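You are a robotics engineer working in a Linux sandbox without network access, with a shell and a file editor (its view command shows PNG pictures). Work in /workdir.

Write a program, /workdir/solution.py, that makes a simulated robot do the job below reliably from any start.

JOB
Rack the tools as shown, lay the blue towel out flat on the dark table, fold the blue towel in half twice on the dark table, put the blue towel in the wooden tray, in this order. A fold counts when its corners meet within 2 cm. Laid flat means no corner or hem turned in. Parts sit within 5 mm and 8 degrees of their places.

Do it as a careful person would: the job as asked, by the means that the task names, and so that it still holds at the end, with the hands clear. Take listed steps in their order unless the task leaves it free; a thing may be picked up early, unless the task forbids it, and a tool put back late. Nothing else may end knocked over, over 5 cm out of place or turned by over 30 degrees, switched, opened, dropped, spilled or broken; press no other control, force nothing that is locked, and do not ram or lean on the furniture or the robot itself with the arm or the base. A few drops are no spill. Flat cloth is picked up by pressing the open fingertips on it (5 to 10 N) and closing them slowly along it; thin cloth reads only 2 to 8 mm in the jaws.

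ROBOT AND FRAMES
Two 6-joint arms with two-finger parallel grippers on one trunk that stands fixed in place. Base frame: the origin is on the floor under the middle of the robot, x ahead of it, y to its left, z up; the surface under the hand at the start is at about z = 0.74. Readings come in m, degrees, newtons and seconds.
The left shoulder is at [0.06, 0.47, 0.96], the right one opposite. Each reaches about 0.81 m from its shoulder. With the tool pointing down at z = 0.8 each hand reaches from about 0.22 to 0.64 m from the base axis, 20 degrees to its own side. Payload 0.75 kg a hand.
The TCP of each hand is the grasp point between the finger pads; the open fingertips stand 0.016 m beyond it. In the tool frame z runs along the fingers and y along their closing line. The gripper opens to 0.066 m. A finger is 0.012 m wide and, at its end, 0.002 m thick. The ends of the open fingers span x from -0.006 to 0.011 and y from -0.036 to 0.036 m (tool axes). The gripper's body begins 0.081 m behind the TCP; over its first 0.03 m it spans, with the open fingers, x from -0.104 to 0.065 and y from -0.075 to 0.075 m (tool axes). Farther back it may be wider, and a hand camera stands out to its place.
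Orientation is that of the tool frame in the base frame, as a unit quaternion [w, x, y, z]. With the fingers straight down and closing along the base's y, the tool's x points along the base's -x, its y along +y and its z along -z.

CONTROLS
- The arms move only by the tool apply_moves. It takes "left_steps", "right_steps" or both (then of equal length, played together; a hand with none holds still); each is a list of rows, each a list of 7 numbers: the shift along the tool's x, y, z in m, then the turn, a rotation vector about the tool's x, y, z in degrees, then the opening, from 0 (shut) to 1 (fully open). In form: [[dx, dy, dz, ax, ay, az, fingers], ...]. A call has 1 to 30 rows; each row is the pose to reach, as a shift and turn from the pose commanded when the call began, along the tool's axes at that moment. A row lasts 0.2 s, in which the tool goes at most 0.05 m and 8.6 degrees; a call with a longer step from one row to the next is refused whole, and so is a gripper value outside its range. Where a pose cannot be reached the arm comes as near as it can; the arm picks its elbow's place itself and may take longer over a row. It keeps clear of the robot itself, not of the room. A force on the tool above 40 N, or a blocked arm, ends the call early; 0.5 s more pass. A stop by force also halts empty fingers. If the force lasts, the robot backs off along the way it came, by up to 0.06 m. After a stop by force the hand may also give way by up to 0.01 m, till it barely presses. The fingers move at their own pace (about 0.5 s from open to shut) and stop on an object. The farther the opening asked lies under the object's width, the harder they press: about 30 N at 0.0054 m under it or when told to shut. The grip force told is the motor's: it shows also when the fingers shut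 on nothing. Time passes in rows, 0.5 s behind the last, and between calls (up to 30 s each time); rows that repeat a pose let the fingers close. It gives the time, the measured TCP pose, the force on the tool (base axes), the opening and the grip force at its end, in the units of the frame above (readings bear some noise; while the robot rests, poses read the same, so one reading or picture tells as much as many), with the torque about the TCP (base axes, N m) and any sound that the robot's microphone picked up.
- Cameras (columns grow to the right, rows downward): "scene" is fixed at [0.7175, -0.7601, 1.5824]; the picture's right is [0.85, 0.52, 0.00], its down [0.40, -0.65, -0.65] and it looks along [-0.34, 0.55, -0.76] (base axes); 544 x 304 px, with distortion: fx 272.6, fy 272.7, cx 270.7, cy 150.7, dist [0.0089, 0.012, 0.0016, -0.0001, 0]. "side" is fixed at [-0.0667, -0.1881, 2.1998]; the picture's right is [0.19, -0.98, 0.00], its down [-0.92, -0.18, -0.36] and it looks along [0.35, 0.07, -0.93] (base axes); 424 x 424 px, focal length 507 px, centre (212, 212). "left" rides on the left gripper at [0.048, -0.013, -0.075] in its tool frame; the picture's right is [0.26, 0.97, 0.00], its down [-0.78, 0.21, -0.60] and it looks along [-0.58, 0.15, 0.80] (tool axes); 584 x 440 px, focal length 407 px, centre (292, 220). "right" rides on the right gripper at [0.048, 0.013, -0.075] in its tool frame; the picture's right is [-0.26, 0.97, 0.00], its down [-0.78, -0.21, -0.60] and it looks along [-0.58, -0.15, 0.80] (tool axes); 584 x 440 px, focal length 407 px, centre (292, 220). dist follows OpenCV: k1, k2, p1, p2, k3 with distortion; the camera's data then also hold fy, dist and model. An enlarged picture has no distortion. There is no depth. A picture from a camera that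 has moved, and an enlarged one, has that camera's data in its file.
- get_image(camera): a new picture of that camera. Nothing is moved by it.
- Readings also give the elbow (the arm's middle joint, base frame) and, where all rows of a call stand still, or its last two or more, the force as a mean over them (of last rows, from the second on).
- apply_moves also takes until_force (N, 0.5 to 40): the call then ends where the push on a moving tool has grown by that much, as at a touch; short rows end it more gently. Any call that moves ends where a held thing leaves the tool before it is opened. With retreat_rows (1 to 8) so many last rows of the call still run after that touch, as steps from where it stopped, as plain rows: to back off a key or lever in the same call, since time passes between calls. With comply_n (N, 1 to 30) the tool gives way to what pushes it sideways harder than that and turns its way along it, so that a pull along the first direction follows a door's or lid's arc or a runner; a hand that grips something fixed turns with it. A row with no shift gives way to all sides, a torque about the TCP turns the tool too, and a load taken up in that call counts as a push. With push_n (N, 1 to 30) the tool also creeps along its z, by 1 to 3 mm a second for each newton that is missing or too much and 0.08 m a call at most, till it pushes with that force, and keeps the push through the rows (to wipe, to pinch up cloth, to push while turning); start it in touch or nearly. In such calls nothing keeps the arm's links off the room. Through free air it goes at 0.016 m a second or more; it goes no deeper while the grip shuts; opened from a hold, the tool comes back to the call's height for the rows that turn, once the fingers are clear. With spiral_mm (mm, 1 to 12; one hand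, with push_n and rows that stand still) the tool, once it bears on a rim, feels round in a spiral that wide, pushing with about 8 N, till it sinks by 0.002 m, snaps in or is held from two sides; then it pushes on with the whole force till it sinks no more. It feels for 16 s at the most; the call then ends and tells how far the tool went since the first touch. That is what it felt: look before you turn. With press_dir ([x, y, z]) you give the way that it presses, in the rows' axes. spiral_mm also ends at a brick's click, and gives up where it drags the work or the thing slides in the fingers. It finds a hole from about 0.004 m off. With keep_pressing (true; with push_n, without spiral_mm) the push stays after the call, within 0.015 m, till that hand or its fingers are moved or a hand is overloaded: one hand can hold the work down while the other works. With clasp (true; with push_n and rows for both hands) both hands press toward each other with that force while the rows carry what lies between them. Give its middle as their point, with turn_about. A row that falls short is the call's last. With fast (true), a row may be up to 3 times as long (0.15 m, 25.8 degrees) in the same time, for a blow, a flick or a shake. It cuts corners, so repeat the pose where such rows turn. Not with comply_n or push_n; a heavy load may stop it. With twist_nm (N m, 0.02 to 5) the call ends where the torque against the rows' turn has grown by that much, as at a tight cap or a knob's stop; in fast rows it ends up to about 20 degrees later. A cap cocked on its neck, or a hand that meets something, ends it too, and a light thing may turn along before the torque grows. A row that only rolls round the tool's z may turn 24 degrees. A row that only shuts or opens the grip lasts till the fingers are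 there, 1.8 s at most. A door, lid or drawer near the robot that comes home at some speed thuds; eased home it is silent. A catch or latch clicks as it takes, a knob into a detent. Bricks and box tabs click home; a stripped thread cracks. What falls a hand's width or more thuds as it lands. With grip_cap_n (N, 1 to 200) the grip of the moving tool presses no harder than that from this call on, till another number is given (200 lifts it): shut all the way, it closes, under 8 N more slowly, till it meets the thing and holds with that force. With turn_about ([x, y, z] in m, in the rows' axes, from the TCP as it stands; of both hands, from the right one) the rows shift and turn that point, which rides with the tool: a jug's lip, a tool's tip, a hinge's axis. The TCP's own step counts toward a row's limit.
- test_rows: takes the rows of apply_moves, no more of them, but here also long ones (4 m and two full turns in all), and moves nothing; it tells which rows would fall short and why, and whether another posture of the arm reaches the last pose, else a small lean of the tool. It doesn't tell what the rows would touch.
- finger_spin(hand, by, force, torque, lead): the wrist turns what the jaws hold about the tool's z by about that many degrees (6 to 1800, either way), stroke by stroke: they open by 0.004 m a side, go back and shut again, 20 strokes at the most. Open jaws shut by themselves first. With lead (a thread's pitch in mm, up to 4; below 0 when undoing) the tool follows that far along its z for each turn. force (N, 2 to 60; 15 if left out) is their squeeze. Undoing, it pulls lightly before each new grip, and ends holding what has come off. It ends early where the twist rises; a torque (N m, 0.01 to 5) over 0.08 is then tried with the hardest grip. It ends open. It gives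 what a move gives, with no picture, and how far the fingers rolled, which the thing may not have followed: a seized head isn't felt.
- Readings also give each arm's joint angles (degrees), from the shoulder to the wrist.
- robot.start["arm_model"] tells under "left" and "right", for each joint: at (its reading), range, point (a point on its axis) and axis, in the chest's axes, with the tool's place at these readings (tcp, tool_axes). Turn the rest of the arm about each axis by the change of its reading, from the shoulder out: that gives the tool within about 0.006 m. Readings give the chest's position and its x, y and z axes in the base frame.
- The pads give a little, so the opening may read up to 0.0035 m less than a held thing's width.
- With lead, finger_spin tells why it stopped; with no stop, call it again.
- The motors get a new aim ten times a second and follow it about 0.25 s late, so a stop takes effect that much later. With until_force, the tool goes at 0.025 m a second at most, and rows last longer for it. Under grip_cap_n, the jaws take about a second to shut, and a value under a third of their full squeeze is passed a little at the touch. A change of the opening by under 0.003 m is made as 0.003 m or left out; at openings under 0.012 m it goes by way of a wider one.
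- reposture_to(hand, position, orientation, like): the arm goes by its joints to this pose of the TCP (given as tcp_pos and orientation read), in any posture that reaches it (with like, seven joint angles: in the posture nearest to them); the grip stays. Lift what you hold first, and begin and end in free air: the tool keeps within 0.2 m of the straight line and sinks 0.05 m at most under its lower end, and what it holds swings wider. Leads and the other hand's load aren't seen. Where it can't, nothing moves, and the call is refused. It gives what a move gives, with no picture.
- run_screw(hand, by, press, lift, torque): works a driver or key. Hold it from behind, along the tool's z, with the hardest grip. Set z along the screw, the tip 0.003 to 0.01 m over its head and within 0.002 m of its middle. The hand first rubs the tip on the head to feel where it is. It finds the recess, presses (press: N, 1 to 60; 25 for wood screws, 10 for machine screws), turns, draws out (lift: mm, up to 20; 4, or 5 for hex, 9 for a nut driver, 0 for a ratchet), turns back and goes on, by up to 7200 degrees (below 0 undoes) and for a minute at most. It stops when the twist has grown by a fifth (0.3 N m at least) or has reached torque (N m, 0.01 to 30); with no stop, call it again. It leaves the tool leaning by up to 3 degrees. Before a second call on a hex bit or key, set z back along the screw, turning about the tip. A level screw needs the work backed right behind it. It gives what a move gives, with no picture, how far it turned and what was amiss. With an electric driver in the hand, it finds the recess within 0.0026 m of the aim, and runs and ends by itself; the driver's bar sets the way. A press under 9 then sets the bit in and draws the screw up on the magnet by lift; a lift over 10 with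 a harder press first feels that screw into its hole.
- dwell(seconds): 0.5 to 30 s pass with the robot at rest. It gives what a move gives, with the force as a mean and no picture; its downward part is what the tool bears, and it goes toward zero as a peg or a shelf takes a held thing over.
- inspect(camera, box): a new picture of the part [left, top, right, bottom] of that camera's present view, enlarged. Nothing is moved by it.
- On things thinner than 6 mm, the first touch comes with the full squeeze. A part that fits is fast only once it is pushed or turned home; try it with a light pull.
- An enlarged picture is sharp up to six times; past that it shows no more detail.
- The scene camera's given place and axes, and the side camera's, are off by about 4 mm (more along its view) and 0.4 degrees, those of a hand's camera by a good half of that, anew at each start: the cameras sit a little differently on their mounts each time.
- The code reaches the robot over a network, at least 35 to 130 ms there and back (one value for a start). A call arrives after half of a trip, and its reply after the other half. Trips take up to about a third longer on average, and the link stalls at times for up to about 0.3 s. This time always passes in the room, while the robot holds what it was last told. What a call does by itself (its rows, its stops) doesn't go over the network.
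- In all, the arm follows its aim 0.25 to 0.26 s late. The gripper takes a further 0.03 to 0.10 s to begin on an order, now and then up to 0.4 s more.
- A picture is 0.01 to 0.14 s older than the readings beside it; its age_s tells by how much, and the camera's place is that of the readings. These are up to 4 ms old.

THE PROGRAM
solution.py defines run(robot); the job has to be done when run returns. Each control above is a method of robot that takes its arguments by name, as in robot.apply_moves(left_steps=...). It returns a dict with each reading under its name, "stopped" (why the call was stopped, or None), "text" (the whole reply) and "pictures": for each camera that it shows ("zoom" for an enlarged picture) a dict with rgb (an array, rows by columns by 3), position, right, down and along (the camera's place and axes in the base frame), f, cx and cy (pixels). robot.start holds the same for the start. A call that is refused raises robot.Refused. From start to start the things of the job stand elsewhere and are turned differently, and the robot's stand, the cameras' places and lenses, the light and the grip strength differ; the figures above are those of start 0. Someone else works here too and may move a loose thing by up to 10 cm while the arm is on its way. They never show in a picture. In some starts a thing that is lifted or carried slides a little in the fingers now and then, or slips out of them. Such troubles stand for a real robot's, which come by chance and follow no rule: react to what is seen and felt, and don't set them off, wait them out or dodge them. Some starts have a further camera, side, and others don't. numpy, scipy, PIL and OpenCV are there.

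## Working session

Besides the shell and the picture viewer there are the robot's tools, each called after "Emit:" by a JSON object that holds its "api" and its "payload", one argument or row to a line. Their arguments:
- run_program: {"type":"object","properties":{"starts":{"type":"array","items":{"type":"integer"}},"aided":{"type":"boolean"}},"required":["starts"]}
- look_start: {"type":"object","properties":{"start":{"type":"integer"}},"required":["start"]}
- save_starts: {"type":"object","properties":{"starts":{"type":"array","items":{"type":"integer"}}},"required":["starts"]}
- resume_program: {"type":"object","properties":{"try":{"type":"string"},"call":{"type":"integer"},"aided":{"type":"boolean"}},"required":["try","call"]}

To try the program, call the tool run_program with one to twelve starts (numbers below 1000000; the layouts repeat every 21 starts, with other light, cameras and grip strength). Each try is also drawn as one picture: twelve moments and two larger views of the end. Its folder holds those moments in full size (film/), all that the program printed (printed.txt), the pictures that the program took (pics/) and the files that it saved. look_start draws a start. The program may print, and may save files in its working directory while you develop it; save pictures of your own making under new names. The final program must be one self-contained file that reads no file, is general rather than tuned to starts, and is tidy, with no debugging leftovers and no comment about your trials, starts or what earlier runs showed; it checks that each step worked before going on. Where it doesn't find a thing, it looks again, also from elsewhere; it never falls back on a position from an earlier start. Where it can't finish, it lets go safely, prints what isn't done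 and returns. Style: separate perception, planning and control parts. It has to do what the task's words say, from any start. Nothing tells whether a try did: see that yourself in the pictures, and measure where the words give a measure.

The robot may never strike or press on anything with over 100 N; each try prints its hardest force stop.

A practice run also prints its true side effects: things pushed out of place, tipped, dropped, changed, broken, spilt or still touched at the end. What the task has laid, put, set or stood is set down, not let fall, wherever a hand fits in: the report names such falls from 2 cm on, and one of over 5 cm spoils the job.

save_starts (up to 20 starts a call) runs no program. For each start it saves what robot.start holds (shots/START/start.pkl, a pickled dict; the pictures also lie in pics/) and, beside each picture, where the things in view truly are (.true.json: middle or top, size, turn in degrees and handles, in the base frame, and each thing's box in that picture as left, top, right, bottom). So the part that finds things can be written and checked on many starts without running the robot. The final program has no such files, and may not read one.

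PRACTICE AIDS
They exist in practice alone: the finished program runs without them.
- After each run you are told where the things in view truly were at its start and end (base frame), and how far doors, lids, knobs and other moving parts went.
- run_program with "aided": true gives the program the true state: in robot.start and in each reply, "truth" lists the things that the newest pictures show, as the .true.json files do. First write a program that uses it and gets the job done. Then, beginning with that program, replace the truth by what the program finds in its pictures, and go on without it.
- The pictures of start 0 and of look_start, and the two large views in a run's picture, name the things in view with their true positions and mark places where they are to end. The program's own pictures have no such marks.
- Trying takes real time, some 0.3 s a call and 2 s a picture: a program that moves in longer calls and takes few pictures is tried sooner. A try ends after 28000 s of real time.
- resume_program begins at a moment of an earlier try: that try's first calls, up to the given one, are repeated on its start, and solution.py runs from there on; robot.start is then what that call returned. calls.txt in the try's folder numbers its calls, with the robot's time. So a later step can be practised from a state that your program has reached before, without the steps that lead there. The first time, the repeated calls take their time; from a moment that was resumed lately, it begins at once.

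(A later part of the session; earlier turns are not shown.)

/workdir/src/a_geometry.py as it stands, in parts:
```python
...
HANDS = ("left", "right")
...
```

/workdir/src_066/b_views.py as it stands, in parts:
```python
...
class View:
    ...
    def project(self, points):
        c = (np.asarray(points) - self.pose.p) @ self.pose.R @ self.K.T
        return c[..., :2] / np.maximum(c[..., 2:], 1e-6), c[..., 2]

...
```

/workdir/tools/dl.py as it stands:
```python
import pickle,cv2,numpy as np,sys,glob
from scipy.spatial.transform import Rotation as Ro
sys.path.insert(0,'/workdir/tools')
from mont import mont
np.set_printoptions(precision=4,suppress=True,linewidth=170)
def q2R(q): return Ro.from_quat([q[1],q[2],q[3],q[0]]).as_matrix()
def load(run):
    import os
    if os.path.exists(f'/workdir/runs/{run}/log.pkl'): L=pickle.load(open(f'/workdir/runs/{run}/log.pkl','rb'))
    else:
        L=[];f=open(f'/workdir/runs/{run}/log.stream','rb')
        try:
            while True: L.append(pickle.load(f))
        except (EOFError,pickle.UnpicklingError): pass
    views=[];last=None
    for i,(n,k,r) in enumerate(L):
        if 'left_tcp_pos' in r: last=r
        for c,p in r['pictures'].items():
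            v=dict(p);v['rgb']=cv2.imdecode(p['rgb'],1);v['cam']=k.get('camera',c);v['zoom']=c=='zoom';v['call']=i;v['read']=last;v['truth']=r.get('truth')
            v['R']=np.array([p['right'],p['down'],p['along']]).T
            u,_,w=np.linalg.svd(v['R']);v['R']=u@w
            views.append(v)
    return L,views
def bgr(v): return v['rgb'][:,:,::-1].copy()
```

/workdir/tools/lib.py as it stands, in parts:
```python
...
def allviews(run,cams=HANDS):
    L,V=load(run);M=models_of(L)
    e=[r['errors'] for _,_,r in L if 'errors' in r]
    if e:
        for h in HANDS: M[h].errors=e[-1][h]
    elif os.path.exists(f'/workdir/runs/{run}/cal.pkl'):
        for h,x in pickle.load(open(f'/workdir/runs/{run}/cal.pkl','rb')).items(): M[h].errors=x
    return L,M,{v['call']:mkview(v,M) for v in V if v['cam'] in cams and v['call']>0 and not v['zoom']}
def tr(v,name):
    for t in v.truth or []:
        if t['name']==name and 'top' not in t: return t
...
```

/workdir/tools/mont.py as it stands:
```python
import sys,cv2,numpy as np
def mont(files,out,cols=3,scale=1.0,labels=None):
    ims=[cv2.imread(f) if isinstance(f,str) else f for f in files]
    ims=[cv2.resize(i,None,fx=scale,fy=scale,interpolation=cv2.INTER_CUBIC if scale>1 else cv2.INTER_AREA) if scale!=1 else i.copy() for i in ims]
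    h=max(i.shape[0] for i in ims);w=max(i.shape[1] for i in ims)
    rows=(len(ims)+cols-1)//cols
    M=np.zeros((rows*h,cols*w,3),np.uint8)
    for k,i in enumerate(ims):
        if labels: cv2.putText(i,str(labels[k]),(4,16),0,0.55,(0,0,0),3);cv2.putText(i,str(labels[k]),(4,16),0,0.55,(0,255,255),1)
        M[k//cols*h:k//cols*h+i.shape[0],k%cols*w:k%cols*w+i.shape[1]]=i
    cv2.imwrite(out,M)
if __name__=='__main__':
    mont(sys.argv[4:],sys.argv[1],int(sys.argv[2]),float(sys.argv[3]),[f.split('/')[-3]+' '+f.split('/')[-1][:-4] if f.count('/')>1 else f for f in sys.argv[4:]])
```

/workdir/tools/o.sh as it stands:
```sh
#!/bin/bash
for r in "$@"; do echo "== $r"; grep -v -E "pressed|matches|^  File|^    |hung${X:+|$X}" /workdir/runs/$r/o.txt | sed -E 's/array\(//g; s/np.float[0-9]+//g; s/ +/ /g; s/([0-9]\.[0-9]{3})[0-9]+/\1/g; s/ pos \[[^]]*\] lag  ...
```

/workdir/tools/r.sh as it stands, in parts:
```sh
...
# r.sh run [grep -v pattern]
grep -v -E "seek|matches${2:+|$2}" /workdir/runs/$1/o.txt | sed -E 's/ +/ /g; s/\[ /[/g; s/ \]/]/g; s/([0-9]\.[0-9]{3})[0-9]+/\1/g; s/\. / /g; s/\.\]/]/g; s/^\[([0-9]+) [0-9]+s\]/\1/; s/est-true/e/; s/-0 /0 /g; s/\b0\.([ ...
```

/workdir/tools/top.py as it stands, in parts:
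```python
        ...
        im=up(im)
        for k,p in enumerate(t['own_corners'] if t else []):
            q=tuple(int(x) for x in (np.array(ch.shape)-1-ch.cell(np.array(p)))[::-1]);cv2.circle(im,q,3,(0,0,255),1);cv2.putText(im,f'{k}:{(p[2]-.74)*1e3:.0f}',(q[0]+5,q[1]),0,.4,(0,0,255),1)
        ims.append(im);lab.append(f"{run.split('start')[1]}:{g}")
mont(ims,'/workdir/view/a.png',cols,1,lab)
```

Emit:
{"api": "run_program", "payload": {
  "starts": [100,101,102,103,104,105,106,107,108,109,110,111],
  "aided": true
}}

```text
start 100: the program ran to its end; ended at 1252 s after 869 calls; force stops 0; side effects: none; picture: runs/068_start100/film.png
truly, at the start (base frame, m): tool stand middle [0.603, 0.256, 0.766], turned -97.0 degrees; small shaker middle [0.441, 0.311, 0.789], turned 2.0 degrees; copper jigger middle [0.453, 0.445, 0.776], turned 149.0 degrees; walnut muddler middle [0.588, 0.022, 0.816], turned -55.0 degrees; short bar spoon middle [0.32, 0.199, 0.757], turned -76.0 degrees; strainer top middle [0.481, 0.171, 0.764], turned -107.0 degrees; shaker cap middle [0.36, 0.387, 0.751], turned -163.0 degrees; blue towel middle [0.648, -0.366, 0.763], its own corners [[0.65, -0.424, 0.741], [0.744, -0.362, 0.743], [0.718, -0.329, 0.776], [0.558, -0.443, 0.741]], 20% lying open; dark table top [0.63, -0.1, 0.74], turned -90.0 degrees; wooden tray top [0.374, -0.454, 0.746], turned -92.0 degrees; spoon rest middle [0.319, 0.203, 0.748], turned -76.0 degrees; wooden tray middle [0.374, -0.454, 0.755], turned -92.0 degrees
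truly, at the end (base frame, m): tool stand middle [0.603, 0.256, 0.766], turned -97.0 degrees; small shaker middle [0.621, 0.316, 0.797], turned 3.0 degrees; copper jigger middle [0.615, 0.243, 0.784], turned -145.0 degrees; walnut muddler middle [0.607, 0.183, 0.824], turned -63.0 degrees; short bar spoon middle [0.568, 0.259, 0.785], turned -97.0 degrees; strainer top middle [0.621, 0.316, 0.862], turned -91.0 degrees; shaker cap middle [0.621, 0.316, 0.884], turned -113.0 degrees; blue towel middle [0.486, -0.123, 0.748], its own corners [[0.286, -0.034, 0.745], [0.363, -0.064, 0.741], [0.691, -0.189, 0.754], [0.516, -0.113, 0.741]], 41% lying open; dark table top [0.63, -0.1, 0.74], turned -90.0 degrees; wooden tray top [0.374, -0.454, 0.746], turned -92.0 degrees; spoon rest middle [0.319, 0.203, 0.748], turned -76.0 degrees
wall 3196 cpu 70

start 101: the program ran to its end; ended at 1252 s after 794 calls; force stops 0; side effects: none; picture: runs/068_start101/film.png
truly, at the start (base frame, m): tool stand middle [0.593, 0.332, 0.766], turned 95.0 degrees; small shaker middle [0.597, 0.512, 0.789], turned -29.0 degrees; copper jigger middle [0.38, 0.53, 0.776], turned -165.0 degrees; walnut muddler middle [0.308, 0.135, 0.816], turned 7.0 degrees; short bar spoon middle [0.346, 0.369, 0.757], turned -75.0 degrees; strainer top middle [0.529, 0.142, 0.764], turned -177.0 degrees; shaker cap middle [0.473, 0.231, 0.751], turned -94.0 degrees; blue towel middle [0.644, -0.324, 0.761], its own corners [[0.695, -0.378, 0.741], [0.727, -0.272, 0.753], [0.711, -0.292, 0.77], [0.575, -0.428, 0.741]], 22% lying open; dark table top [0.63, 0.0, 0.74], turned -90.0 degrees; wooden tray top [0.38, -0.357, 0.746], turned -95.0 degrees; spoon rest middle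 [0.345, 0.374, 0.748], turned -75.0 degrees; wooden tray middle [0.38, -0.357, 0.755], turned -95.0 degrees
truly, at the end (base frame, m): tool stand middle [0.594, 0.332, 0.766], turned 95.0 degrees; small shaker middle [0.589, 0.269, 0.797], turned -59.0 degrees; copper jigger middle [0.579, 0.342, 0.784], turned 139.0 degrees; walnut muddler middle [0.576, 0.402, 0.824], turned 50.0 degrees; short bar spoon middle [0.63, 0.339, 0.785], turned 96.0 degrees; strainer top middle [0.589, 0.269, 0.862], turned -162.0 degrees; shaker cap middle [0.589, 0.269, 0.884], turned -88.0 degrees; blue towel middle [0.575, -0.209, 0.755], its own corners [[0.669, -0.207, 0.741], [0.579, -0.197, 0.741], [0.411, -0.17, 0.741], [0.506, -0.206, 0.741]], 24% lying open; dark table top [0.63, 0.0, 0.74], turned -90.0 degrees; wooden tray top [0.38, -0.357, 0.746], turned -95.0 degrees; wooden tray middle [0.38, -0.357, 0.755], turned -95.0 degrees; spoon rest middle [0.345, 0.374, 0.748], turned -75.0 degrees
wall 3176 cpu 65

start 102: the program ran to its end; ended at 768 s after 547 calls; force stops 0; side effects: none; picture: runs/068_start102/film.png
truly, at the start (base frame, m): tool stand middle [0.559, 0.438, 0.766], turned -72.0 degrees; small shaker middle [0.523, 0.185, 0.789], turned -18.0 degrees; copper jigger middle [0.375, 0.421, 0.776], turned 101.0 degrees; walnut muddler middle [0.41, 0.535, 0.816], turned 24.0 degrees; short bar spoon middle [0.318, 0.263, 0.757], turned -82.0 degrees; strainer top middle [0.417, 0.233, 0.764], turned 6.0 degrees; shaker cap middle [0.339, 0.529, 0.751], turned -34.0 degrees; blue towel middle [0.632, -0.368, 0.76], its own corners [[0.662, -0.415, 0.741], [0.733, -0.332, 0.741], [0.726, -0.373, 0.766], [0.528, -0.458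, 0.741]], 25% lying open; dark table top [0.63, 0.0, 0.74], turned -90.0 degrees; wooden tray top [0.39, -0.36, 0.746], turned -90.0 degrees; spoon rest middle [0.317, 0.268, 0.748], turned -82.0 degrees; wooden tray middle [0.39, -0.36, 0.755], turned -90.0 degrees
truly, at the end (base frame, m): tool stand middle [0.559, 0.438, 0.766], turned -72.0 degrees; small shaker middle [0.554, 0.501, 0.797], turned 16.0 degrees; copper jigger middle [0.573, 0.432, 0.784], turned -174.0 degrees; walnut muddler middle [0.592, 0.375, 0.824], turned 5.0 degrees; short bar spoon middle [0.526, 0.427, 0.785], turned -73.0 degrees; strainer top middle [0.554, 0.501, 0.862], turned 40.0 degrees; shaker cap middle [0.554, 0.501, 0.884], turned 15.0 degrees; blue towel middle [0.398, -0.339, 0.752], its own corners [[0.46, -0.249, 0.754], [0.452, -0.245, 0.753], [0.459, -0.246, 0.749], [0.457, -0.254, 0.747]], 26% lying open; dark table top [0.63, 0.0, 0.74], turned -90.0 degrees; wooden tray top [0.39, -0.36, 0.746], turned -90.0 degrees; wooden tray middle [0.39, -0.36, 0.755], turned -90.0 degrees; spoon rest middle [0.317, 0.268, 0.748], turned -82.0 degrees
[]
wall 1955 cpu 55

start 103: the program ran to its end; ended at 1252 s after 777 calls; force stops 0; side effects: bar towel is still touched; picture: runs/068_start103/film.png
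truly, at the start (base frame, m): tool stand middle [0.612, 0.297, 0.766], turned -82.0 degrees; small shaker middle [0.418, 0.058, 0.789], turned -166.0 degrees; copper jigger middle [0.413, 0.189, 0.776], turned 89.0 degrees; walnut muddler middle [0.453, 0.375, 0.816], turned -12.0 degrees; short bar spoon middle [0.336, 0.242, 0.757], turned -100.0 degrees; strainer top middle [0.421, 0.461, 0.764], turned 21.0 degrees; shaker cap middle [0.608, 0.061, 0.751], turned 149.0 degrees; blue towel middle [0.627, -0.467, 0.76], its own corners [[0.645, -0.535, 0.756], [0.731, -0.495, 0.749], [0.706, -0.414, 0.741], [0.531, -0.522, 0.741]], 21% lying open; dark table top [0.63, -0.1, 0.74], turned -90.0 degrees; wooden tray top [0.384, -0.491, 0.746], turned -88.0 degrees; wooden tray middle [0.384, -0.491, 0.755], turned -88.0 degrees; spoon rest middle [0.337, 0.247, 0.748], turned -100.0 degrees
truly, at the end (base frame, m): tool stand middle [0.612, 0.297, 0.766], turned -82.0 degrees; small shaker middle [0.615, 0.36, 0.797], turned -135.0 degrees; copper jigger middle [0.627, 0.287, 0.784], turned -166.0 degrees; walnut muddler middle [0.634, 0.226, 0.824], turned -14.0 degrees; short bar spoon middle [0.578, 0.29, 0.785], turned -82.0 degrees; strainer top middle [0.615, 0.36, 0.862], turned -6.0 degrees; shaker cap middle [0.615, 0.36, 0.884], turned 174.0 degrees; blue towel middle [0.398, -0.076, 0.862], its own corners [[0.404, 0.113, 0.797], [0.417, 0.106, 0.796], [0.407, -0.266, 0.808], [0.406, -0.257, 0.805]], 9% lying open; dark table top [0.63, -0.1, 0.74], turned -90.0 degrees; wooden tray top [0.384, -0.491, 0.746], turned -88.0 degrees; spoon rest middle [0.337, 0.247, 0.748], turned -100.0 degrees; wooden tray middle [0.384, -0.491, 0.755], turned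 -88.0 degrees; leaflet middle [0.793, 0.231, 0.873], turned -90.0 degrees
wall 3280 cpu 69

start 104: the program ran to its end; ended at 1255 s after 836 calls; force stops 0; side effects: none; picture: runs/068_start104/film.png
truly, at the start (base frame, m): tool stand middle [0.569, 0.347, 0.766], turned -171.0 degrees; small shaker middle [0.508, 0.536, 0.789], turned -36.0 degrees; copper jigger middle [0.378, 0.14, 0.776], turned -75.0 degrees; walnut muddler middle [0.37, 0.255, 0.816], turned -172.0 degrees; short bar spoon middle [0.299, 0.321, 0.757], turned -95.0 degrees; strainer top middle [0.39, 0.436, 0.764], turned -120.0 degrees; shaker cap middle [0.475, 0.107, 0.751], turned -107.0 degrees; blue towel middle [0.619, -0.326, 0.76], its own corners [[0.639, -0.394, 0.744], [0.725, -0.347, 0.741], [0.67, -0.313, 0.788], [0.501, -0.377, 0.741]], 22% lying open; dark table top [0.63, 0.0, 0.74], turned -90.0 degrees; wooden tray top [0.381, -0.374, 0.746], turned -93.0 degrees; spoon rest middle [0.299, 0.326, 0.748], turned -95.0 degrees; wooden tray middle [0.381, -0.374, 0.755], turned -93.0 degrees
truly, at the end (base frame, m): tool stand middle [0.569, 0.347, 0.766], turned -171.0 degrees; small shaker middle [0.634, 0.347, 0.797], turned -57.0 degrees; copper jigger middle [0.558, 0.334, 0.784], turned -51.0 degrees; walnut muddler middle [0.5, 0.323, 0.824], turned -155.0 degrees; short bar spoon middle [0.56, 0.383, 0.785], turned -171.0 degrees; strainer top middle [0.634, 0.347, 0.862], turned -148.0 degrees; shaker cap middle [0.634, 0.347, 0.884], turned -60.0 degrees; blue towel middle [0.492, -0.003, 0.748], its own corners [[0.42, 0.173, 0.743], [0.398, 0.149, 0.741], [0.552, -0.137, 0.741], [0.495, -0.17, 0.742]], 43% lying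 open; dark table top [0.63, 0.0, 0.74], turned -90.0 degrees; wooden tray top [0.381, -0.374, 0.746], turned -93.0 degrees; wooden tray middle [0.381, -0.374, 0.755], turned -93.0 degrees; spoon rest middle [0.299, 0.326, 0.748], turned -95.0 degrees
wall 3391 cpu 69

start 105: the program ran to its end; ended at 1252 s after 861 calls; force stops 0; side effects: bar towel is still touched; picture: runs/068_start105/film.png
truly, at the start (base frame, m): tool stand middle [0.554, 0.269, 0.766], turned 87.0 degrees; small shaker middle [0.391, 0.386, 0.789], turned 84.0 degrees; copper jigger middle [0.427, 0.275, 0.776], turned -155.0 degrees; walnut muddler middle [0.436, 0.089, 0.816], turned 58.0 degrees; short bar spoon middle [0.296, 0.269, 0.757], turned -87.0 degrees; strainer top middle [0.337, 0.116, 0.764], turned -5.0 degrees; shaker cap middle [0.588, 0.047, 0.751], turned -72.0 degrees; blue towel middle [0.646, -0.452, 0.76], its own corners [[0.686, -0.499, 0.745], [0.738, -0.41, 0.745], [0.731, -0.408, 0.767], [0.584, -0.558, 0.741]], 22% lying open; dark table top [0.63, -0.1, 0.74], turned -90.0 degrees; wooden tray top [0.37, -0.467, 0.746], turned -88.0 degrees; spoon rest middle [0.296, 0.274, 0.748], turned -87.0 degrees; wooden tray middle [0.37, -0.467, 0.755], turned -88.0 degrees
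truly, at the end (base frame, m): tool stand middle [0.554, 0.269, 0.766], turned 87.0 degrees; small shaker middle [0.541, 0.207, 0.797], turned 71.0 degrees; copper jigger middle [0.543, 0.282, 0.784], turned 173.0 degrees; walnut muddler middle [0.548, 0.342, 0.824], turned 92.0 degrees; short bar spoon middle [0.592, 0.272, 0.785], turned 87.0 degrees; strainer top middle [0.541, 0.207, 0.862], turned 19.0 degrees; shaker cap middle [0.541, 0.207, 0.884], turned -60.0 degrees; blue towel middle [0.389, -0.069, 0.745], its own corners [[0.324, -0.032, 0.743], [0.339, -0.011, 0.761], [0.34, 0.002, 0.741], [0.31, -0.009, 0.741]], 26% lying open; dark table top [0.63, -0.1, 0.74], turned -90.0 degrees; wooden tray top [0.37, -0.467, 0.746], turned -88.0 degrees; spoon rest middle [0.296, 0.274, 0.748], turned -87.0 degrees; wooden tray middle [0.37, -0.467, 0.755], turned -88.0 degrees
wall 3225 cpu 67

start 106: the program ran to its end; ended at 1252 s after 785 calls; force stops 0; side effects: none; picture: runs/068_start106/film.png
truly, at the start (base frame, m): tool stand middle [0.597, 0.238, 0.766], turned -95.0 degrees; small shaker middle [0.542, 0.439, 0.789], turned 4.0 degrees; copper jigger middle [0.417, 0.097, 0.776], turned 162.0 degrees; walnut muddler middle [0.329, 0.444, 0.816], turned 22.0 degrees; short bar spoon middle [0.408, 0.368, 0.757], turned -69.0 degrees; strainer top middle [0.471, 0.565, 0.764], turned 148.0 degrees; shaker cap middle [0.344, 0.166, 0.751], turned -66.0 degrees; blue towel middle [0.663, -0.336, 0.762], its own corners [[0.661, -0.399, 0.741], [0.769, -0.374, 0.741], [0.738, -0.318, 0.799], [0.545, -0.372, 0.741]], 21% lying open; dark table top [0.63, 0.0, 0.74], turned -90.0 degrees; wooden tray top [0.383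, -0.363, 0.746], turned -92.0 degrees; wooden tray middle [0.383, -0.363, 0.755], turned -92.0 degrees; spoon rest middle [0.406, 0.372, 0.748], turned -69.0 degrees
truly, at the end (base frame, m): tool stand middle [0.598, 0.238, 0.766], turned -95.0 degrees; small shaker middle [0.617, 0.297, 0.797], turned -8.0 degrees; copper jigger middle [0.61, 0.226, 0.784], turned -126.0 degrees; walnut muddler middle [0.604, 0.165, 0.824], turned -13.0 degrees; short bar spoon middle [0.563, 0.239, 0.785], turned -95.0 degrees; strainer top middle [0.617, 0.297, 0.862], turned 106.0 degrees; shaker cap middle [0.617, 0.297, 0.884], turned -38.0 degrees; blue towel middle [0.396, 0.016, 0.742], its own corners [[0.53, 0.205, 0.741], [0.256, 0.2, 0.742], [0.262, -0.175, 0.741], [0.529, -0.164, 0.755]], 100% lying open; dark table top [0.63, 0.0, 0.74], turned -90.0 degrees; wooden tray top [0.383, -0.363, 0.746], turned -92.0 degrees; spoon rest middle [0.406, 0.372, 0.748], turned -69.0 degrees; wooden tray middle [0.383, -0.363, 0.755], turned -92.0 degrees; leaflet middle [0.824, 0.369, 0.873], turned -101.0 degrees
wall 3277 cpu 67

start 107: the program ran to its end; ended at 1251 s after 830 calls; force stops 0; side effects: none; picture: runs/068_start107/film.png
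truly, at the start (base frame, m): tool stand middle [0.589, 0.249, 0.766], turned -113.0 degrees; small shaker middle [0.44, 0.304, 0.789], turned 135.0 degrees; copper jigger middle [0.466, 0.459, 0.776], turned -173.0 degrees; walnut muddler middle [0.35, 0.191, 0.816], turned -20.0 degrees; short bar spoon middle [0.299, 0.247, 0.757], turned -93.0 degrees; strainer top middle [0.508, 0.047, 0.764], turned 6.0 degrees; shaker cap middle [0.437, 0.157, 0.751], turned 110.0 degrees; blue towel middle [0.65, -0.391, 0.762], its own corners [[0.666, -0.456, 0.746], [0.742, -0.375, 0.741], [0.663, -0.345, 0.794], [0.563, -0.472, 0.741]], 20% lying open; dark table top [0.63, -0.1, 0.74], turned -90.0 degrees; wooden tray top [0.381, -0.457, 0.746], turned -86.0 degrees; spoon rest middle [0.299, 0.252, 0.748], turned -93.0 degrees; wooden tray middle [0.381, -0.457, 0.755], turned -86.0 degrees
truly, at the end (base frame, m): tool stand middle [0.589, 0.249, 0.766], turned -113.0 degrees; small shaker middle [0.623, 0.3, 0.797], turned 141.0 degrees; copper jigger middle [0.595, 0.233, 0.784], turned -141.0 degrees; walnut muddler middle [0.571, 0.177, 0.824], turned -6.0 degrees; short bar spoon middle [0.557, 0.262, 0.785], turned -113.0 degrees; strainer top middle [0.623, 0.3, 0.862], turned 29.0 degrees; shaker cap middle [0.623, 0.3, 0.884], turned -149.0 degrees; blue towel middle [0.359, -0.092, 0.743], its own corners [[0.297, 0.098, 0.741], [0.292, 0.09, 0.742], [0.313, -0.286, 0.743], [0.296, -0.277, 0.741]], 52% lying open; dark table top [0.63, -0.1, 0.74], turned -90.0 degrees; wooden tray top [0.381, -0.457, 0.746], turned -86.0 degrees; spoon rest middle [0.299, 0.252, 0.748], turned -93.0 degrees; wooden tray middle [0.381, -0.457, 0.755], turned -86.0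 degrees
wall 3230 cpu 68

start 108: the program ran to its end; ended at 667 s after 482 calls; force stops 0; side effects: none; picture: runs/068_start108/film.png
truly, at the start (base frame, m): tool stand middle [0.592, 0.385, 0.766], turned 63.0 degrees; small shaker middle [0.447, 0.499, 0.789], turned -90.0 degrees; copper jigger middle [0.331, 0.458, 0.776], turned 70.0 degrees; walnut muddler middle [0.49, 0.093, 0.816], turned -84.0 degrees; short bar spoon middle [0.294, 0.304, 0.757], turned -95.0 degrees; strainer top middle [0.418, 0.227, 0.764], turned -158.0 degrees; shaker cap middle [0.595, 0.125, 0.751], turned -136.0 degrees; blue towel middle [0.661, -0.282, 0.76], its own corners [[0.667, -0.359, 0.741], [0.762, -0.33, 0.741], [0.739, -0.266, 0.749], [0.557, -0.324, 0.741]], 20% lying open; dark table top [0.63, 0.0, 0.74], turned -90.0 degrees; wooden tray top [0.368, -0.265, 0.746], turned -91.0 degrees; wooden tray middle [0.368, -0.265, 0.755], turned -91.0 degrees; spoon rest middle [0.295, 0.309, 0.748], turned -95.0 degrees
truly, at the end (base frame, m): tool stand middle [0.592, 0.385, 0.766], turned 63.0 degrees; small shaker middle [0.555, 0.337, 0.797], turned -112.0 degrees; copper jigger middle [0.585, 0.401, 0.784], turned -16.0 degrees; walnut muddler middle [0.616, 0.455, 0.824], turned -44.0 degrees; short bar spoon middle [0.626, 0.373, 0.785], turned 62.0 degrees; strainer top middle [0.555, 0.337, 0.862], turned -138.0 degrees; shaker cap middle [0.555, 0.337, 0.884], turned -89.0 degrees; blue towel middle [0.368, -0.269, 0.751], its own corners [[0.305, -0.179, 0.747], [0.308, -0.205, 0.747], [0.303, -0.181, 0.75], [0.306, -0.182, 0.749]], 27% lying open; dark table top [0.63, 0.0, 0.74], turned -90.0 degrees; wooden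 tray top [0.368, -0.265, 0.746], turned -91.0 degrees; wooden tray middle [0.368, -0.265, 0.755], turned -91.0 degrees; spoon rest middle [0.295, 0.309, 0.748], turned -95.0 degrees
[]
wall 1735 cpu 52

start 109: the program ran to its end; ended at 1251 s after 780 calls; force stops 0; side effects: bar towel is still touched; picture: runs/068_start109/film.png
truly, at the start (base frame, m): tool stand middle [0.583, 0.441, 0.766], turned 70.0 degrees; small shaker middle [0.453, 0.499, 0.789], turned -90.0 degrees; copper jigger middle [0.37, 0.491, 0.776], turned -103.0 degrees; walnut muddler middle [0.312, 0.558, 0.816], turned -27.0 degrees; short bar spoon middle [0.291, 0.311, 0.757], turned -90.0 degrees; strainer top middle [0.447, 0.381, 0.764], turned 92.0 degrees; shaker cap middle [0.551, 0.163, 0.751], turned 43.0 degrees; blue towel middle [0.629, -0.228, 0.762], its own corners [[0.642, -0.298, 0.748], [0.732, -0.254, 0.741], [0.712, -0.175, 0.741], [0.541, -0.28, 0.741]], 20% lying open; dark table top [0.63, 0.05, 0.74], turned -90.0 degrees; wooden tray top [0.367, -0.27, 0.746], turned -90.0 degrees; spoon rest middle [0.291, 0.315, 0.748], turned -90.0 degrees; wooden tray middle [0.367, -0.27, 0.755], turned -90.0 degrees
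truly, at the end (base frame, m): tool stand middle [0.583, 0.441, 0.766], turned 70.0 degrees; small shaker middle [0.552, 0.385, 0.797], turned -111.0 degrees; copper jigger middle [0.574, 0.456, 0.784], turned -179.0 degrees; walnut muddler middle [0.596, 0.514, 0.824], turned -47.0 degrees; short bar spoon middle [0.617, 0.428, 0.785], turned 70.0 degrees; strainer top middle [0.552, 0.385, 0.862], turned 95.0 degrees; shaker cap middle [0.552, 0.385, 0.884], turned 61.0 degrees; blue towel middle [0.404, 0.055, 0.742], its own corners [[0.543, 0.236, 0.745], [0.274, 0.243, 0.741], [0.263, -0.128, 0.748], [0.539, -0.125, 0.744]], 99% lying open; dark table top [0.63, 0.05, 0.74], turned -90.0 degrees; wooden tray top [0.367, -0.27, 0.746], turned -90.0 degrees; wooden tray middle [0.367, -0.27, 0.755], turned -90.0 degrees; spoon rest middle [0.291, 0.315, 0.748], turned -90.0 degrees; leaflet middle [0.851, 0.391, 0.873], turned -83.0 degrees
wall 3379 cpu 66

start 110: the program ran to its end; ended at 1251 s after 813 calls; force stops 0; side effects: bar towel is still touched; picture: runs/068_start110/film.png
truly, at the start (base frame, m): tool stand middle [0.597, 0.318, 0.766], turned -91.0 degrees; small shaker middle [0.485, 0.576, 0.789], turned 4.0 degrees; copper jigger middle [0.478, 0.213, 0.776], turned 84.0 degrees; walnut muddler middle [0.361, 0.4, 0.816], turned -65.0 degrees; short bar spoon middle [0.304, 0.413, 0.757], turned -87.0 degrees; strainer top middle [0.469, 0.411, 0.764], turned 60.0 degrees; shaker cap middle [0.407, 0.491, 0.751], turned 174.0 degrees; blue towel middle [0.644, -0.284, 0.76], its own corners [[0.679, -0.314, 0.741], [0.74, -0.245, 0.741], [0.662, -0.233, 0.786], [0.547, -0.405, 0.742]], 23% lying open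; dark table top [0.63, 0.0, 0.74], turned -90.0 degrees; wooden tray top [0.386, -0.382, 0.746], turned -87.0 degrees; wooden tray middle [0.386, -0.382, 0.755], turned -87.0 degrees; spoon rest middle [0.304, 0.418, 0.748], turned -87.0 degrees
truly, at the end (base frame, m): tool stand middle [0.597, 0.318, 0.766], turned -91.0 degrees; small shaker middle [0.61, 0.38, 0.797], turned -19.0 degrees; copper jigger middle [0.61, 0.307, 0.784], turned 162.0 degrees; walnut muddler middle [0.608, 0.247, 0.824], turned -74.0 degrees; short bar spoon middle [0.563, 0.317, 0.785], turned -91.0 degrees; strainer top middle [0.61, 0.38, 0.862], turned 70.0 degrees; shaker cap middle [0.61, 0.38, 0.884], turned -157.0 degrees; blue towel middle [0.326, -0.042, 0.731], its own corners [[0.444, -0.231, 0.743], [0.247, -0.219, 0.671], [0.244, 0.143, 0.673], [0.452, 0.139, 0.741]], 77% lying open; dark table top [0.63, 0.0, 0.74], turned -90.0 degrees; wooden tray top [0.386, -0.382, 0.746], turned -87.0 degrees; wooden tray middle [0.386, -0.382, 0.755], turned -87.0 degrees; spoon rest middle [0.304, 0.418, 0.748], turned -88.0 degrees
wall 3284 cpu 67

start 111: the program ran to its end; ended at 1034 s after 680 calls; force stops 0; side effects: none; picture: runs/068_start111/film.png
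truly, at the start (base frame, m): tool stand middle [0.548, 0.448, 0.766], turned -37.0 degrees; small shaker middle [0.34, 0.134, 0.789], turned 9.0 degrees; copper jigger middle [0.376, 0.296, 0.776], turned -117.0 degrees; walnut muddler middle [0.578, 0.233, 0.816], turned -9.0 degrees; short bar spoon middle [0.293, 0.348, 0.757], turned -83.0 degrees; strainer top middle [0.378, 0.485, 0.764], turned 89.0 degrees; shaker cap middle [0.497, 0.304, 0.751], turned 70.0 degrees; blue towel middle [0.646, -0.292, 0.761], its own corners [[0.653, -0.365, 0.742], [0.754, -0.325, 0.741], [0.73, -0.299, 0.756], [0.537, -0.333, 0.741]], 20% lying open; dark table top [0.63, 0.0, 0.74], turned -90.0 degrees; wooden tray top [0.381, -0.311, 0.746], turned -94.0 degrees; spoon rest middle [0.293, 0.353, 0.748], turned -83.0 degrees; wooden tray middle [0.381, -0.311, 0.755], turned -94.0 degrees
truly, at the end (base frame, m): tool stand middle [0.548, 0.448, 0.766], turned -37.0 degrees; small shaker middle [0.507, 0.494, 0.797], turned 61.0 degrees; copper jigger middle [0.565, 0.45, 0.784], turned -124.0 degrees; walnut muddler middle [0.614, 0.415, 0.824], turned 4.0 degrees; short bar spoon middle [0.528, 0.418, 0.785], turned -37.0 degrees; strainer top middle [0.507, 0.494, 0.862], turned 84.0 degrees; shaker cap middle [0.507, 0.494, 0.884], turned 77.0 degrees; blue towel middle [0.38, -0.318, 0.751], its own corners [[0.328, -0.227, 0.77], [0.329, -0.225, 0.768], [0.326, -0.225, 0.767], [0.339, -0.233, 0.758]], 26% lying open; dark table top [0.63, 0.0, 0.74], turned -90.0 degrees; wooden tray top [0.381, -0.311, 0.746], turned -94.0 degrees; wooden tray middle [0.381, -0.311, 0.755], turned -94.0 degrees; spoon rest middle [0.293, 0.353, 0.748], turned -83.0 degrees
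[]
wall 2582 cpu 65
```

```bash
cd /workdir; for s in 100 101 102 103 104 105 106 107 108 109 110 111; do echo "== $s"; grep -E "RACKED|FLAT|STAGE|scooped|ridge|DONE|TROUBLE|LOST|SLIP|Error" runs/068_start$s/o.txt | sed -E 's/RACKED.*/RACKED/; s/\[ *-?[0-9]+ +-?[0-9]+ +[0-9]+\]//g; s/ +/ /g; s/0\.([0-9]{3})[0-9]*/\1/g; s/open [0-9.]+//; s/D01 ([0-9]+) D23 ([0-9]+) D03 [0-9]+ D12 [0-9]+/\1,\2/; s/^\[([0-9]+) ([0-9]+)s\]/\1\/\2/; s/misfit/m/; s/STAGE/S/; s/left/L/; s/right/R/' | cut -c1-90 | tr '\n' '|' ; echo; done
```

```text
== 100
370/380 RACKED|374/388 S 0 0 [203 136] m 175 113,200 max 203|542/661 FLAT|570/704 S 2 0 [378 156] m 016 3,3 max 375|
== 101
301/335 RACKED|305/342 S 0 0 [209 147] m 169 111,195 max 218|380/494 LOST|543/787 FLAT|572/830 S 2 2 [379 151] m 013 3,9 max 376|607/892 ridge L 3.8/14 R 5.1/18  5,6 max 322|628/940 S 3 3 [198 147] m 012 56,7 max 60|648/962 scooped 002 22.3  62,9 max 66|660/978 S 3 0 [207 141] m 018 61,14 max 66|
== 102
256/285 RACKED|260/294 S 0 0 [221 151] m 157 109,217 max 241|369/490 FLAT|397/531 S 2 0 [376 153] m 017 4,16 max 377|442/602 FLAT|470/642 S 2 2 [378 145] m 008 2,16 max 379|490/674 ridge L 5.7/13 R 3.5/15  1,16 max 298|509/716 S 3 3 [199 147] m 010 6,6 max 9|530/739 scooped 007 13.2  13,7 max 13|546/766 S 4 4 [190 142] m 019 9,8 max 12|546/766 DONE|
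== 103
70/107 SLIP ~~~~~~~~~~^^^^^^^^^^^^^^^^^^^^^^^^^^^^^^^^^^^ 049 {'name': 'strainer top', 'ce|292/347 RACKED|296/356 S 0 0 [213 143] m 165 95,206 max 206|550/850 FLAT|578/893 S 2 2 [382 145] m 013 10,24 max 384|598/927 ridge L 9.3/15 R 2.3/16  8,32 max 333|616/965 S 3 0 [228 203] m 072 172,118 max 172|765/1236 FLAT|
== 104
238/264 RACKED|242/272 S 0 0 [224 150] m 154 98,187 max 226|429/579 FLAT|457/619 S 2 0 [382 156] m 018 4,5 max 373|597/879 FLAT|625/919 S 2 2 [381 0.15 ] m 013 8,3 max 375|645/952 ridge L 4.0/16 R 6.1/16  9,4 max 296|662/986 S 3 3 [199 146] m 013 7,11 max 12|682/1007 scooped 002 17.8  7,15 max 15|695/1026 S 3 3 [200 149] m 013 7,20 max 20|715/1047 scooped 002 18.2  7,19 max 19|726/1061 S 3 3 [195 149] m 013 6,28 max 28|746/1081 scooped 0.0 17.2  6,27 max 27|757/1093 S 3 0 [214 167] m 035 7,64 max 66|
== 105
287/312 RACKED|291/319 S 0 0 [217 148] m 161 103,212 max 214|431/554 FLAT|459/594 S 2 2 [378 151] m 013 9,3 max 375|481/629 ridge L 4.9/33 R 4.9/14  8,2 max 294|500/672 S 3 0 [201 154] m 019 15,2 max 15|697/1014 FLAT|725/1055 S 2 2 [379 144] m 009 17,5 max 378|746/1090 ridge L 5.2/15 R 3.5/17  17,4 max 292|765/1134 S 3 3 [201 142] m 010 18,47 max 50|786/1160 scooped 003 20.2  22,46 max 49|795/1169 S 3 3 [0.2 141] m 009 21,46 max 49|815/1193 scooped 002 20.3  22,46 max 48|824/1203 S 3 3 [198 143] m 010 22,46 max 48|844/1226 scooped 0.0 24.0  22,46 max 48|855/1239 S 3 0 [207 140] m 017 48,43 max 50|
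== 106
288/329 RACKED|292/337 S 0 0 [227 147] m 151 111,209 max 224|443/602 FLAT|472/646 S 2 0 [378 156] m 019 6,5 max 377|
== 107
320/339 RACKED|324/345 S 0 0 [190 148] m 188 111,170 max 204|484/631 FLAT|512/673 S 2 2 [379 144 ] m 008 9,2 max 376|533/706 ridge L 0.0/10 R 2.9/12  9,4 max 337|538/713 ridge L 2.3/12 R 2.9/13  9,5 max 333|543/719 ridge L 2.5/13 R 2.9/13  9,11 max 332|554/734 S 2 0 [339 147] m 039 8,11 max 333|807/1217 FLAT|
== 108
68/97 SLIP ~~~~~~~~~~^^^^^^^^^^^^^^^^^^^^^^^^^^^^^^^^^^^ 049 {'name': 'strainer top', 'cen|267/301 RACKED|271/307 S 0 0 [227 139] m 152 99,191 max 205|382/510 FLAT|410/551 S 2 2 [379 147] m 010 3,6 max 377|432/587 ridge L 3.6/13 R 5.8/18  3,5 max 293|447/618 S 3 3 [198 146] m 009 99,5 max 101|467/640 scooped 005 16.9  99,5 max 101|481/665 S 4 4 [190 140] m 007 26,3 max 26|481/665 DONE|
== 109
264/303 RACKED|268/310 S 0 0 [226 141 ] m 152 100,201 max 201|427/589 FLAT|455/631 S 2 0 [378 153] m 015 4,4 max 377|
== 110
276/309 RACKED|280/316 S 0 0 [274 139] m 104 92,212 max 251|367/467 FLAT|395/509 S 2 2 [379 150] m 012 4,3 max 376|415/542 ridge L 4.6/14 R 3.0/15  4,4 max 292|434/583 S 3 0 [202 148] m 014 97,7 max 103|
== 111
244/280 RACKED|248/287 S 0 0 [229 138] m 150 109,197 max 217|399/548 FLAT|427/590 S 2 0 [380 154] m 018 3,16 max 377|571/857 FLAT|599/900 S 2 2 [381 151] m 016 2,7 max 378|620/935 ridge L 4.2/17 R 6.0/14  2,7 max 297|641/980 S 3 3 [200 143] m 012 7,8 max 12|661/1001 scooped 004 25.9  5,7 max 11|679/1032 S 4 4 [189 140] m 005 3,18 max 18|679/1032 DONE|
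```

```bash
cd /workdir; f(){ W=215 tools/o.sh 068_start$1 | awk -v a=$2 -v b=$3 'match($0,/\[[0-9]+ [0-9]+s\]/){n=substr($0,RSTART+1)+0} n>=a&&n<=b' | grep -v -E "MAP|miss" ; echo; }; f 101 572 628; f 105 725 765; f 108 410 447; f 110 395 434; f 103 578 616; f 111 599 641; f 104 625 662
```

```text
[572 830s] STAGE 2 2 [.379 .151] misfit .013 D01 3 D23 9 D03 370 D12 375 max 376
[574 838s] edge L [.427 .001] [.281 .002] [.032 -.000] [9 39] [-1 -1]
[578 843s] surface -.003
~ L .0/12 [592 870s] ! {'L hand out of reach approached as far as the arm can': "row 10 row 10: the arm would meet the robot's body; short by .0 m and .0 degrees"}
~ L .6/2 [598 877s] ! {'L hand out of reach approached as far as the arm can': "row 2 row 2: the arm would meet the robot's body; short by .0 m and .0 degrees"}
[599 879s] ! {'L hand out of reach approached as far as the arm can': "row 1 row 1: the arm would meet the robot's body; short by .0 m and .0 degrees"}
[607 892s] ridge L 3.8/14 R 5.1/18 [313 -151] [318 -153] [325 169] [323 164 744] open .45 D01 5 D23 6 D03 315 D12 322 max 322
[615 911s] down [340 -158 743] [285 -147] [281 -145] [286 -149 743] open .25 [[453. -27.] [450. -141.]]
[628 940s] STAGE 3 3 [.198 .147] misfit .012 D01 56 D23 7 D03 55 D12 5 max 60

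[725 1055s] STAGE 2 2 [.379 .144] misfit .009 D01 17 D23 5 D03 378 D12 366 max 378
[728 1065s] edge R [.425 -.089] [.281 -.088] [.04 -.000] [33 0] [0 0]
[732 1069s] surface -.003
[746 1090s] ridge L 5.2/15 R 3.5/17 [294 -226] [301 -218 755] [316 64 744] [318 65] open .43 D01 17 D23 4 D03 292 D12 283 max 292
[754 1107s] down [305 11] [312 7 757] [353 4] [306 4] open .23 [[451. -35.] [452. -137.]]
[765 1134s] STAGE 3 3 [.201 .142] misfit .010 D01 18 D23 47 D03 7 D12 45 max 50

[410 551s] STAGE 2 2 [.379 .147] misfit .010 D01 3 D23 6 D03 374 D12 375 max 377
[413 561s] edge L [.424 .053] [.284 .053] [.04 .000] [0 33] [0 0]
[417 565s] surface -.001
[432 587s] ridge L 3.6/13 R 5.8/18 [302 -87] [301 -84] [294 206] [299 204] open .44 D01 3 D23 5 D03 291 D12 290 max 293
[440 605s] down [296 -111] [376 -53] [296 -114 744] [297 -109 743] open .23 [[451. 26.] [451. -78.]]
[447 618s] STAGE 3 3 [.198 .146] misfit .009 D01 99 D23 5 D03 3 D12 101 max 101

[395 509s] STAGE 2 2 [.379 .150] misfit .012 D01 4 D23 3 D03 375 D12 374 max 376
[397 517s] edge R [.426 -.029] [.281 -.030] [.04 .000] [33 3] [0 0]
[401 522s] surface -.002
[415 542s] ridge L 4.6/14 R 3.0/15 [306 117 743] [308 114] [297 -175] [295 -172] open .43 D01 4 D23 4 D03 289 D12 289 max 292
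[423 559s] down [381 -58] [304 -1] [301 4] [308 8] open .22 [[447. -35.] [454. -143.]]
[434 583s] STAGE 3 0 [.202 .148] misfit .014 D01 97 D23 7 D03 101 D12 6 max 103

[578 893s] STAGE 2 2 [.382 .145] misfit .013 D01 10 D23 24 D03 372 D12 374 max 384
[580 902s] edge R [.425 -.070] [.287 -.068] [.04 -.000] [36 3] [-1 -1]
[584 906s] surface -.002
[598 927s] ridge L 9.3/15 R 2.3/16 [327 94 743] [325 87] [329 -239] [307 -216] open .45 D01 8 D23 32 D03 311 D12 326 max 333
[606 945s] down [282 -19] [251 -187 744] [246 -130] [288 -21 743] open .31 [[451. -29.] [451. -141.]]
[616 965s] STAGE 3 0 [.228 .203] misfit .072 D01 172 D23 118 D03 6 D12 57 max 172
[616 965s] hems []

[599 900s] STAGE 2 2 [.381 .151] misfit .016 D01 2 D23 7 D03 372 D12 378 max 378
[602 910s] edge L [.424 .050] [.284 .052] [.04 -.000] [0 33] [-1 -1]
[606 914s] surface -.000
[620 935s] ridge L 4.2/17 R 6.0/14 [300 199 743] [300 199] [317 -98] [316 -92 745] open .43 D01 2 D23 7 D03 291 D12 297 max 297
[628 953s] down [300 -157 749] [297 -153 746] [300 -154 745] [307 -153] open .23 [[450. -15.] [448. -118.]]
[641 980s] STAGE 3 3 [.200 .143] misfit .012 D01 7 D23 8 D03 12 D12 3 max 12

[625 919s] STAGE 2 2 [.381 .15 ] misfit .013 D01 8 D23 3 D03 375 D12 370 max 375
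[627 927s] edge L [.421 .006] [.281 .006] [.04 .000] [9 42] [0 0]
[631 932s] surface -.000
[645 952s] ridge L 4.0/16 R 6.1/16 [317 -134] [320 -133 749] [314 159 743] [313 162] open .44 D01 9 D23 4 D03 296 D12 292 max 296
[653 970s] down [307 -163] [312 -168] [315 -172 744] [306 -166 743] open .24 [[451. -27.] [450. -135.]]
[662 986s] STAGE 3 3 [.199 .146] misfit .013 D01 7 D23 11 D03 2 D12 5 max 12
```

```bash
cd /workdir; for p in "101 607 615" "105 746 754" "108 432 440" "110 415 423" "111 620 628" "104 645 653" "102 490 500" "105 481 490"; do set -- $p; awk -v a=$2 -v b=$3 'match($0,/^\[[0-9]+ /){n=substr($0,2)+0} n>=a&&n<=b' runs/068_start$1/o.txt | grep -E "ridge|hung|down" | cut -c1-130 | sed -E "s/ +/ /g; s/^/$1 /"; done; cd tools; python - <<'EOF'
from dl import *
for s,a,b in ((108,425,447),(110,405,425)):
    L,V=load('068_start%d'%s);print([(v['call'],v['cam'][0]) for v in V if a<=v['call']<=b])
EOF
```

```text
101 [607 892s] ridge left 3.8/14 right 5.1/18 [ 313 -151 741] [ 318 -153 741] [325 169 741] [323 164 744] open 0.45 D01 5 D23 6 D03 
101 [611 901s] hung [ 230 -177 813] [ 219 -166 804] [ 218 -166 800] [ 213 -169 807] open 0.08
101 [615 911s] down [ 340 -158 743] [ 285 -147 741] [ 281 -145 742] [ 286 -149 743] open 0.25 [array([453., -27.]), array([ 450., 
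105 [746 1090s] ridge left 5.2/15 right 3.5/17 [ 294 -226 742] [ 301 -218 755] [316 64 744] [318 65 741] open 0.43 D01 17 D23 4 D0
105 [750 1098s] hung [233 -5 805] [217 -3 817] [256 -2 814] [251 -14 808] open 0.07
105 [754 1107s] down [305 11 742] [312 7 757] [353 4 741] [306 4 741] open 0.23 [array([451., -35.]), array([ 452., -137.])]
108 [432 587s] ridge left 3.6/13 right 5.8/18 [302 -87 741] [301 -84 742] [294 206 742] [299 204 741] open 0.44 D01 3 D23 5 D03 291 D1
108 [436 596s] hung [206 -95 799] [209 -95 805] [ 197 -103 806] [204 -91 803] open 0.07
108 [440 605s] down [ 296 -111 741] [376 -53 741] [ 296 -114 744] [ 297 -109 743] open 0.23 [array([451., 26.]), array([451., -78.
110 [415 542s] ridge left 4.6/14 right 3.0/15 [306 117 743] [308 114 741] [ 297 -175 741] [ 295 -172 742] open 0.43 D01 4 D23 4 D03 
110 [419 550s] hung [229 0 808] [224 -11 805] [221 -7 799] [221 -4 807] open 0.07
110 [423 559s] down [381 -58 741] [304 -1 741] [301 4 742] [308 8 742] open 0.22 [array([447., -35.]), array([ 454., -143.])]
111 [620 935s] ridge left 4.2/17 right 6.0/14 [300 199 743] [300 199 741] [317 -98 741] [316 -92 745] open 0.43 D01 2 D23 7 D03 291 D1
111 [624 944s] hung [ 198 -157 815] [ 201 -150 812] [ 212 -149 808] [ 215 -146 820] open 0.07
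111 [628 953s] down [ 300 -157 749] [ 297 -153 746] [ 300 -154 745] [ 307 -153 741] open 0.23 [array([450., -15.]), array([ 448., 
104 [645 952s] ridge left 4.0/16 right 6.1/16 [ 317 -134 741] [ 320 -133 749] [314 159 743] [313 162 741] open 0.44 D01 9 D23 4 D03 
104 [649 961s] hung [ 233 -169 807] [ 239 -166 814] [ 209 -176 818] [ 221 -168 811] open 0.08
104 [653 970s] down [ 307 -163 742] [ 312 -168 741] [ 315 -172 744] [ 306 -166 743] open 0.24 [array([451., -27.]), array([ 450., 
102 [490 674s] ridge left 5.7/13 right 3.5/15 [ 310 -164 742] [ 310 -163 741] [316 134 741] [321 128 755] open 0.44 D01 1 D23 16 D03
102 [494 682s] hung [215 -19 794] [225 -23 793] [227 -21 790] [240 -24 799] open 0.06
102 [498 689s] down [302 0 746] [300 -6 746] [301 -6 743] [308 -2 741] open 0.24 [array([449., -37.]), array([ 451., -142.])]
105 [481 629s] ridge left 4.9/33 right 4.9/14 [312 55 746] [316 51 741] [ 302 -239 741] [ 302 -238 743] open 0.44 D01 8 D23 2 D03 
105 [485 637s] hung [230 -8 808] [230 -22 805] [218 -16 801] [217 -14 809] open 0.06
105 [489 644s] down [303 4 741] [295 -9 744] [293 -5 745] [295 -4 746] open 0.25 [array([450., -32.]), array([ 448., -140.])]
[(426, 'l'), (430, 'r'), (432, 'r'), (436, 's'), (440, 's'), (447, 'r')]
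[(409, 'r'), (413, 'l'), (415, 'l'), (419, 's'), (423, 's')]
```

```bash
cd /workdir/tools; cat > cz.py <<'EOF'
import sys
from lib import *
# cz.py cols radius run:call,call  -> crops round the towel in any camera
cols=int(sys.argv[1]);rad=float(sys.argv[2]);ims=[];lab=[]
for a in sys.argv[3:]:
    run,calls=a.split(':');L,M,V=allviews(run,HANDS+('scene','side'))
    for c in calls.split(','):
        v=V[int(c)];t=tr(v,'blue towel');p=np.array(t['centre']);px,d=v.project(p);h=v.K[0,0]*rad/d
        A=np.array([[200/h,0,200-px[0]*200/h],[0,200/h,200-px[1]*200/h]]);im=cv2.warpAffine(v.rgb[...,::-1].copy(),A,(400,400),flags=cv2.INTER_CUBIC)
        for k,q in enumerate(t['own_corners']):
            q=A@np.append(v.project(np.array(q))[0],1);cv2.putText(im,str(k),(int(q[0])-3,int(q[1])+3),0,.35,(0,0,255),1)
        ims.append(im);lab.append(run.split('start')[1]+':'+c)
mont(ims,'/workdir/view/a.png',cols,1,lab)
EOF
rm -f ../view/a.png; python cz.py 4 .16 068_start108:436,440 068_start110:419,423 068_start105:750 068_start101:611 068_start111:624 068_start102:494
```

```text
(no output)
```

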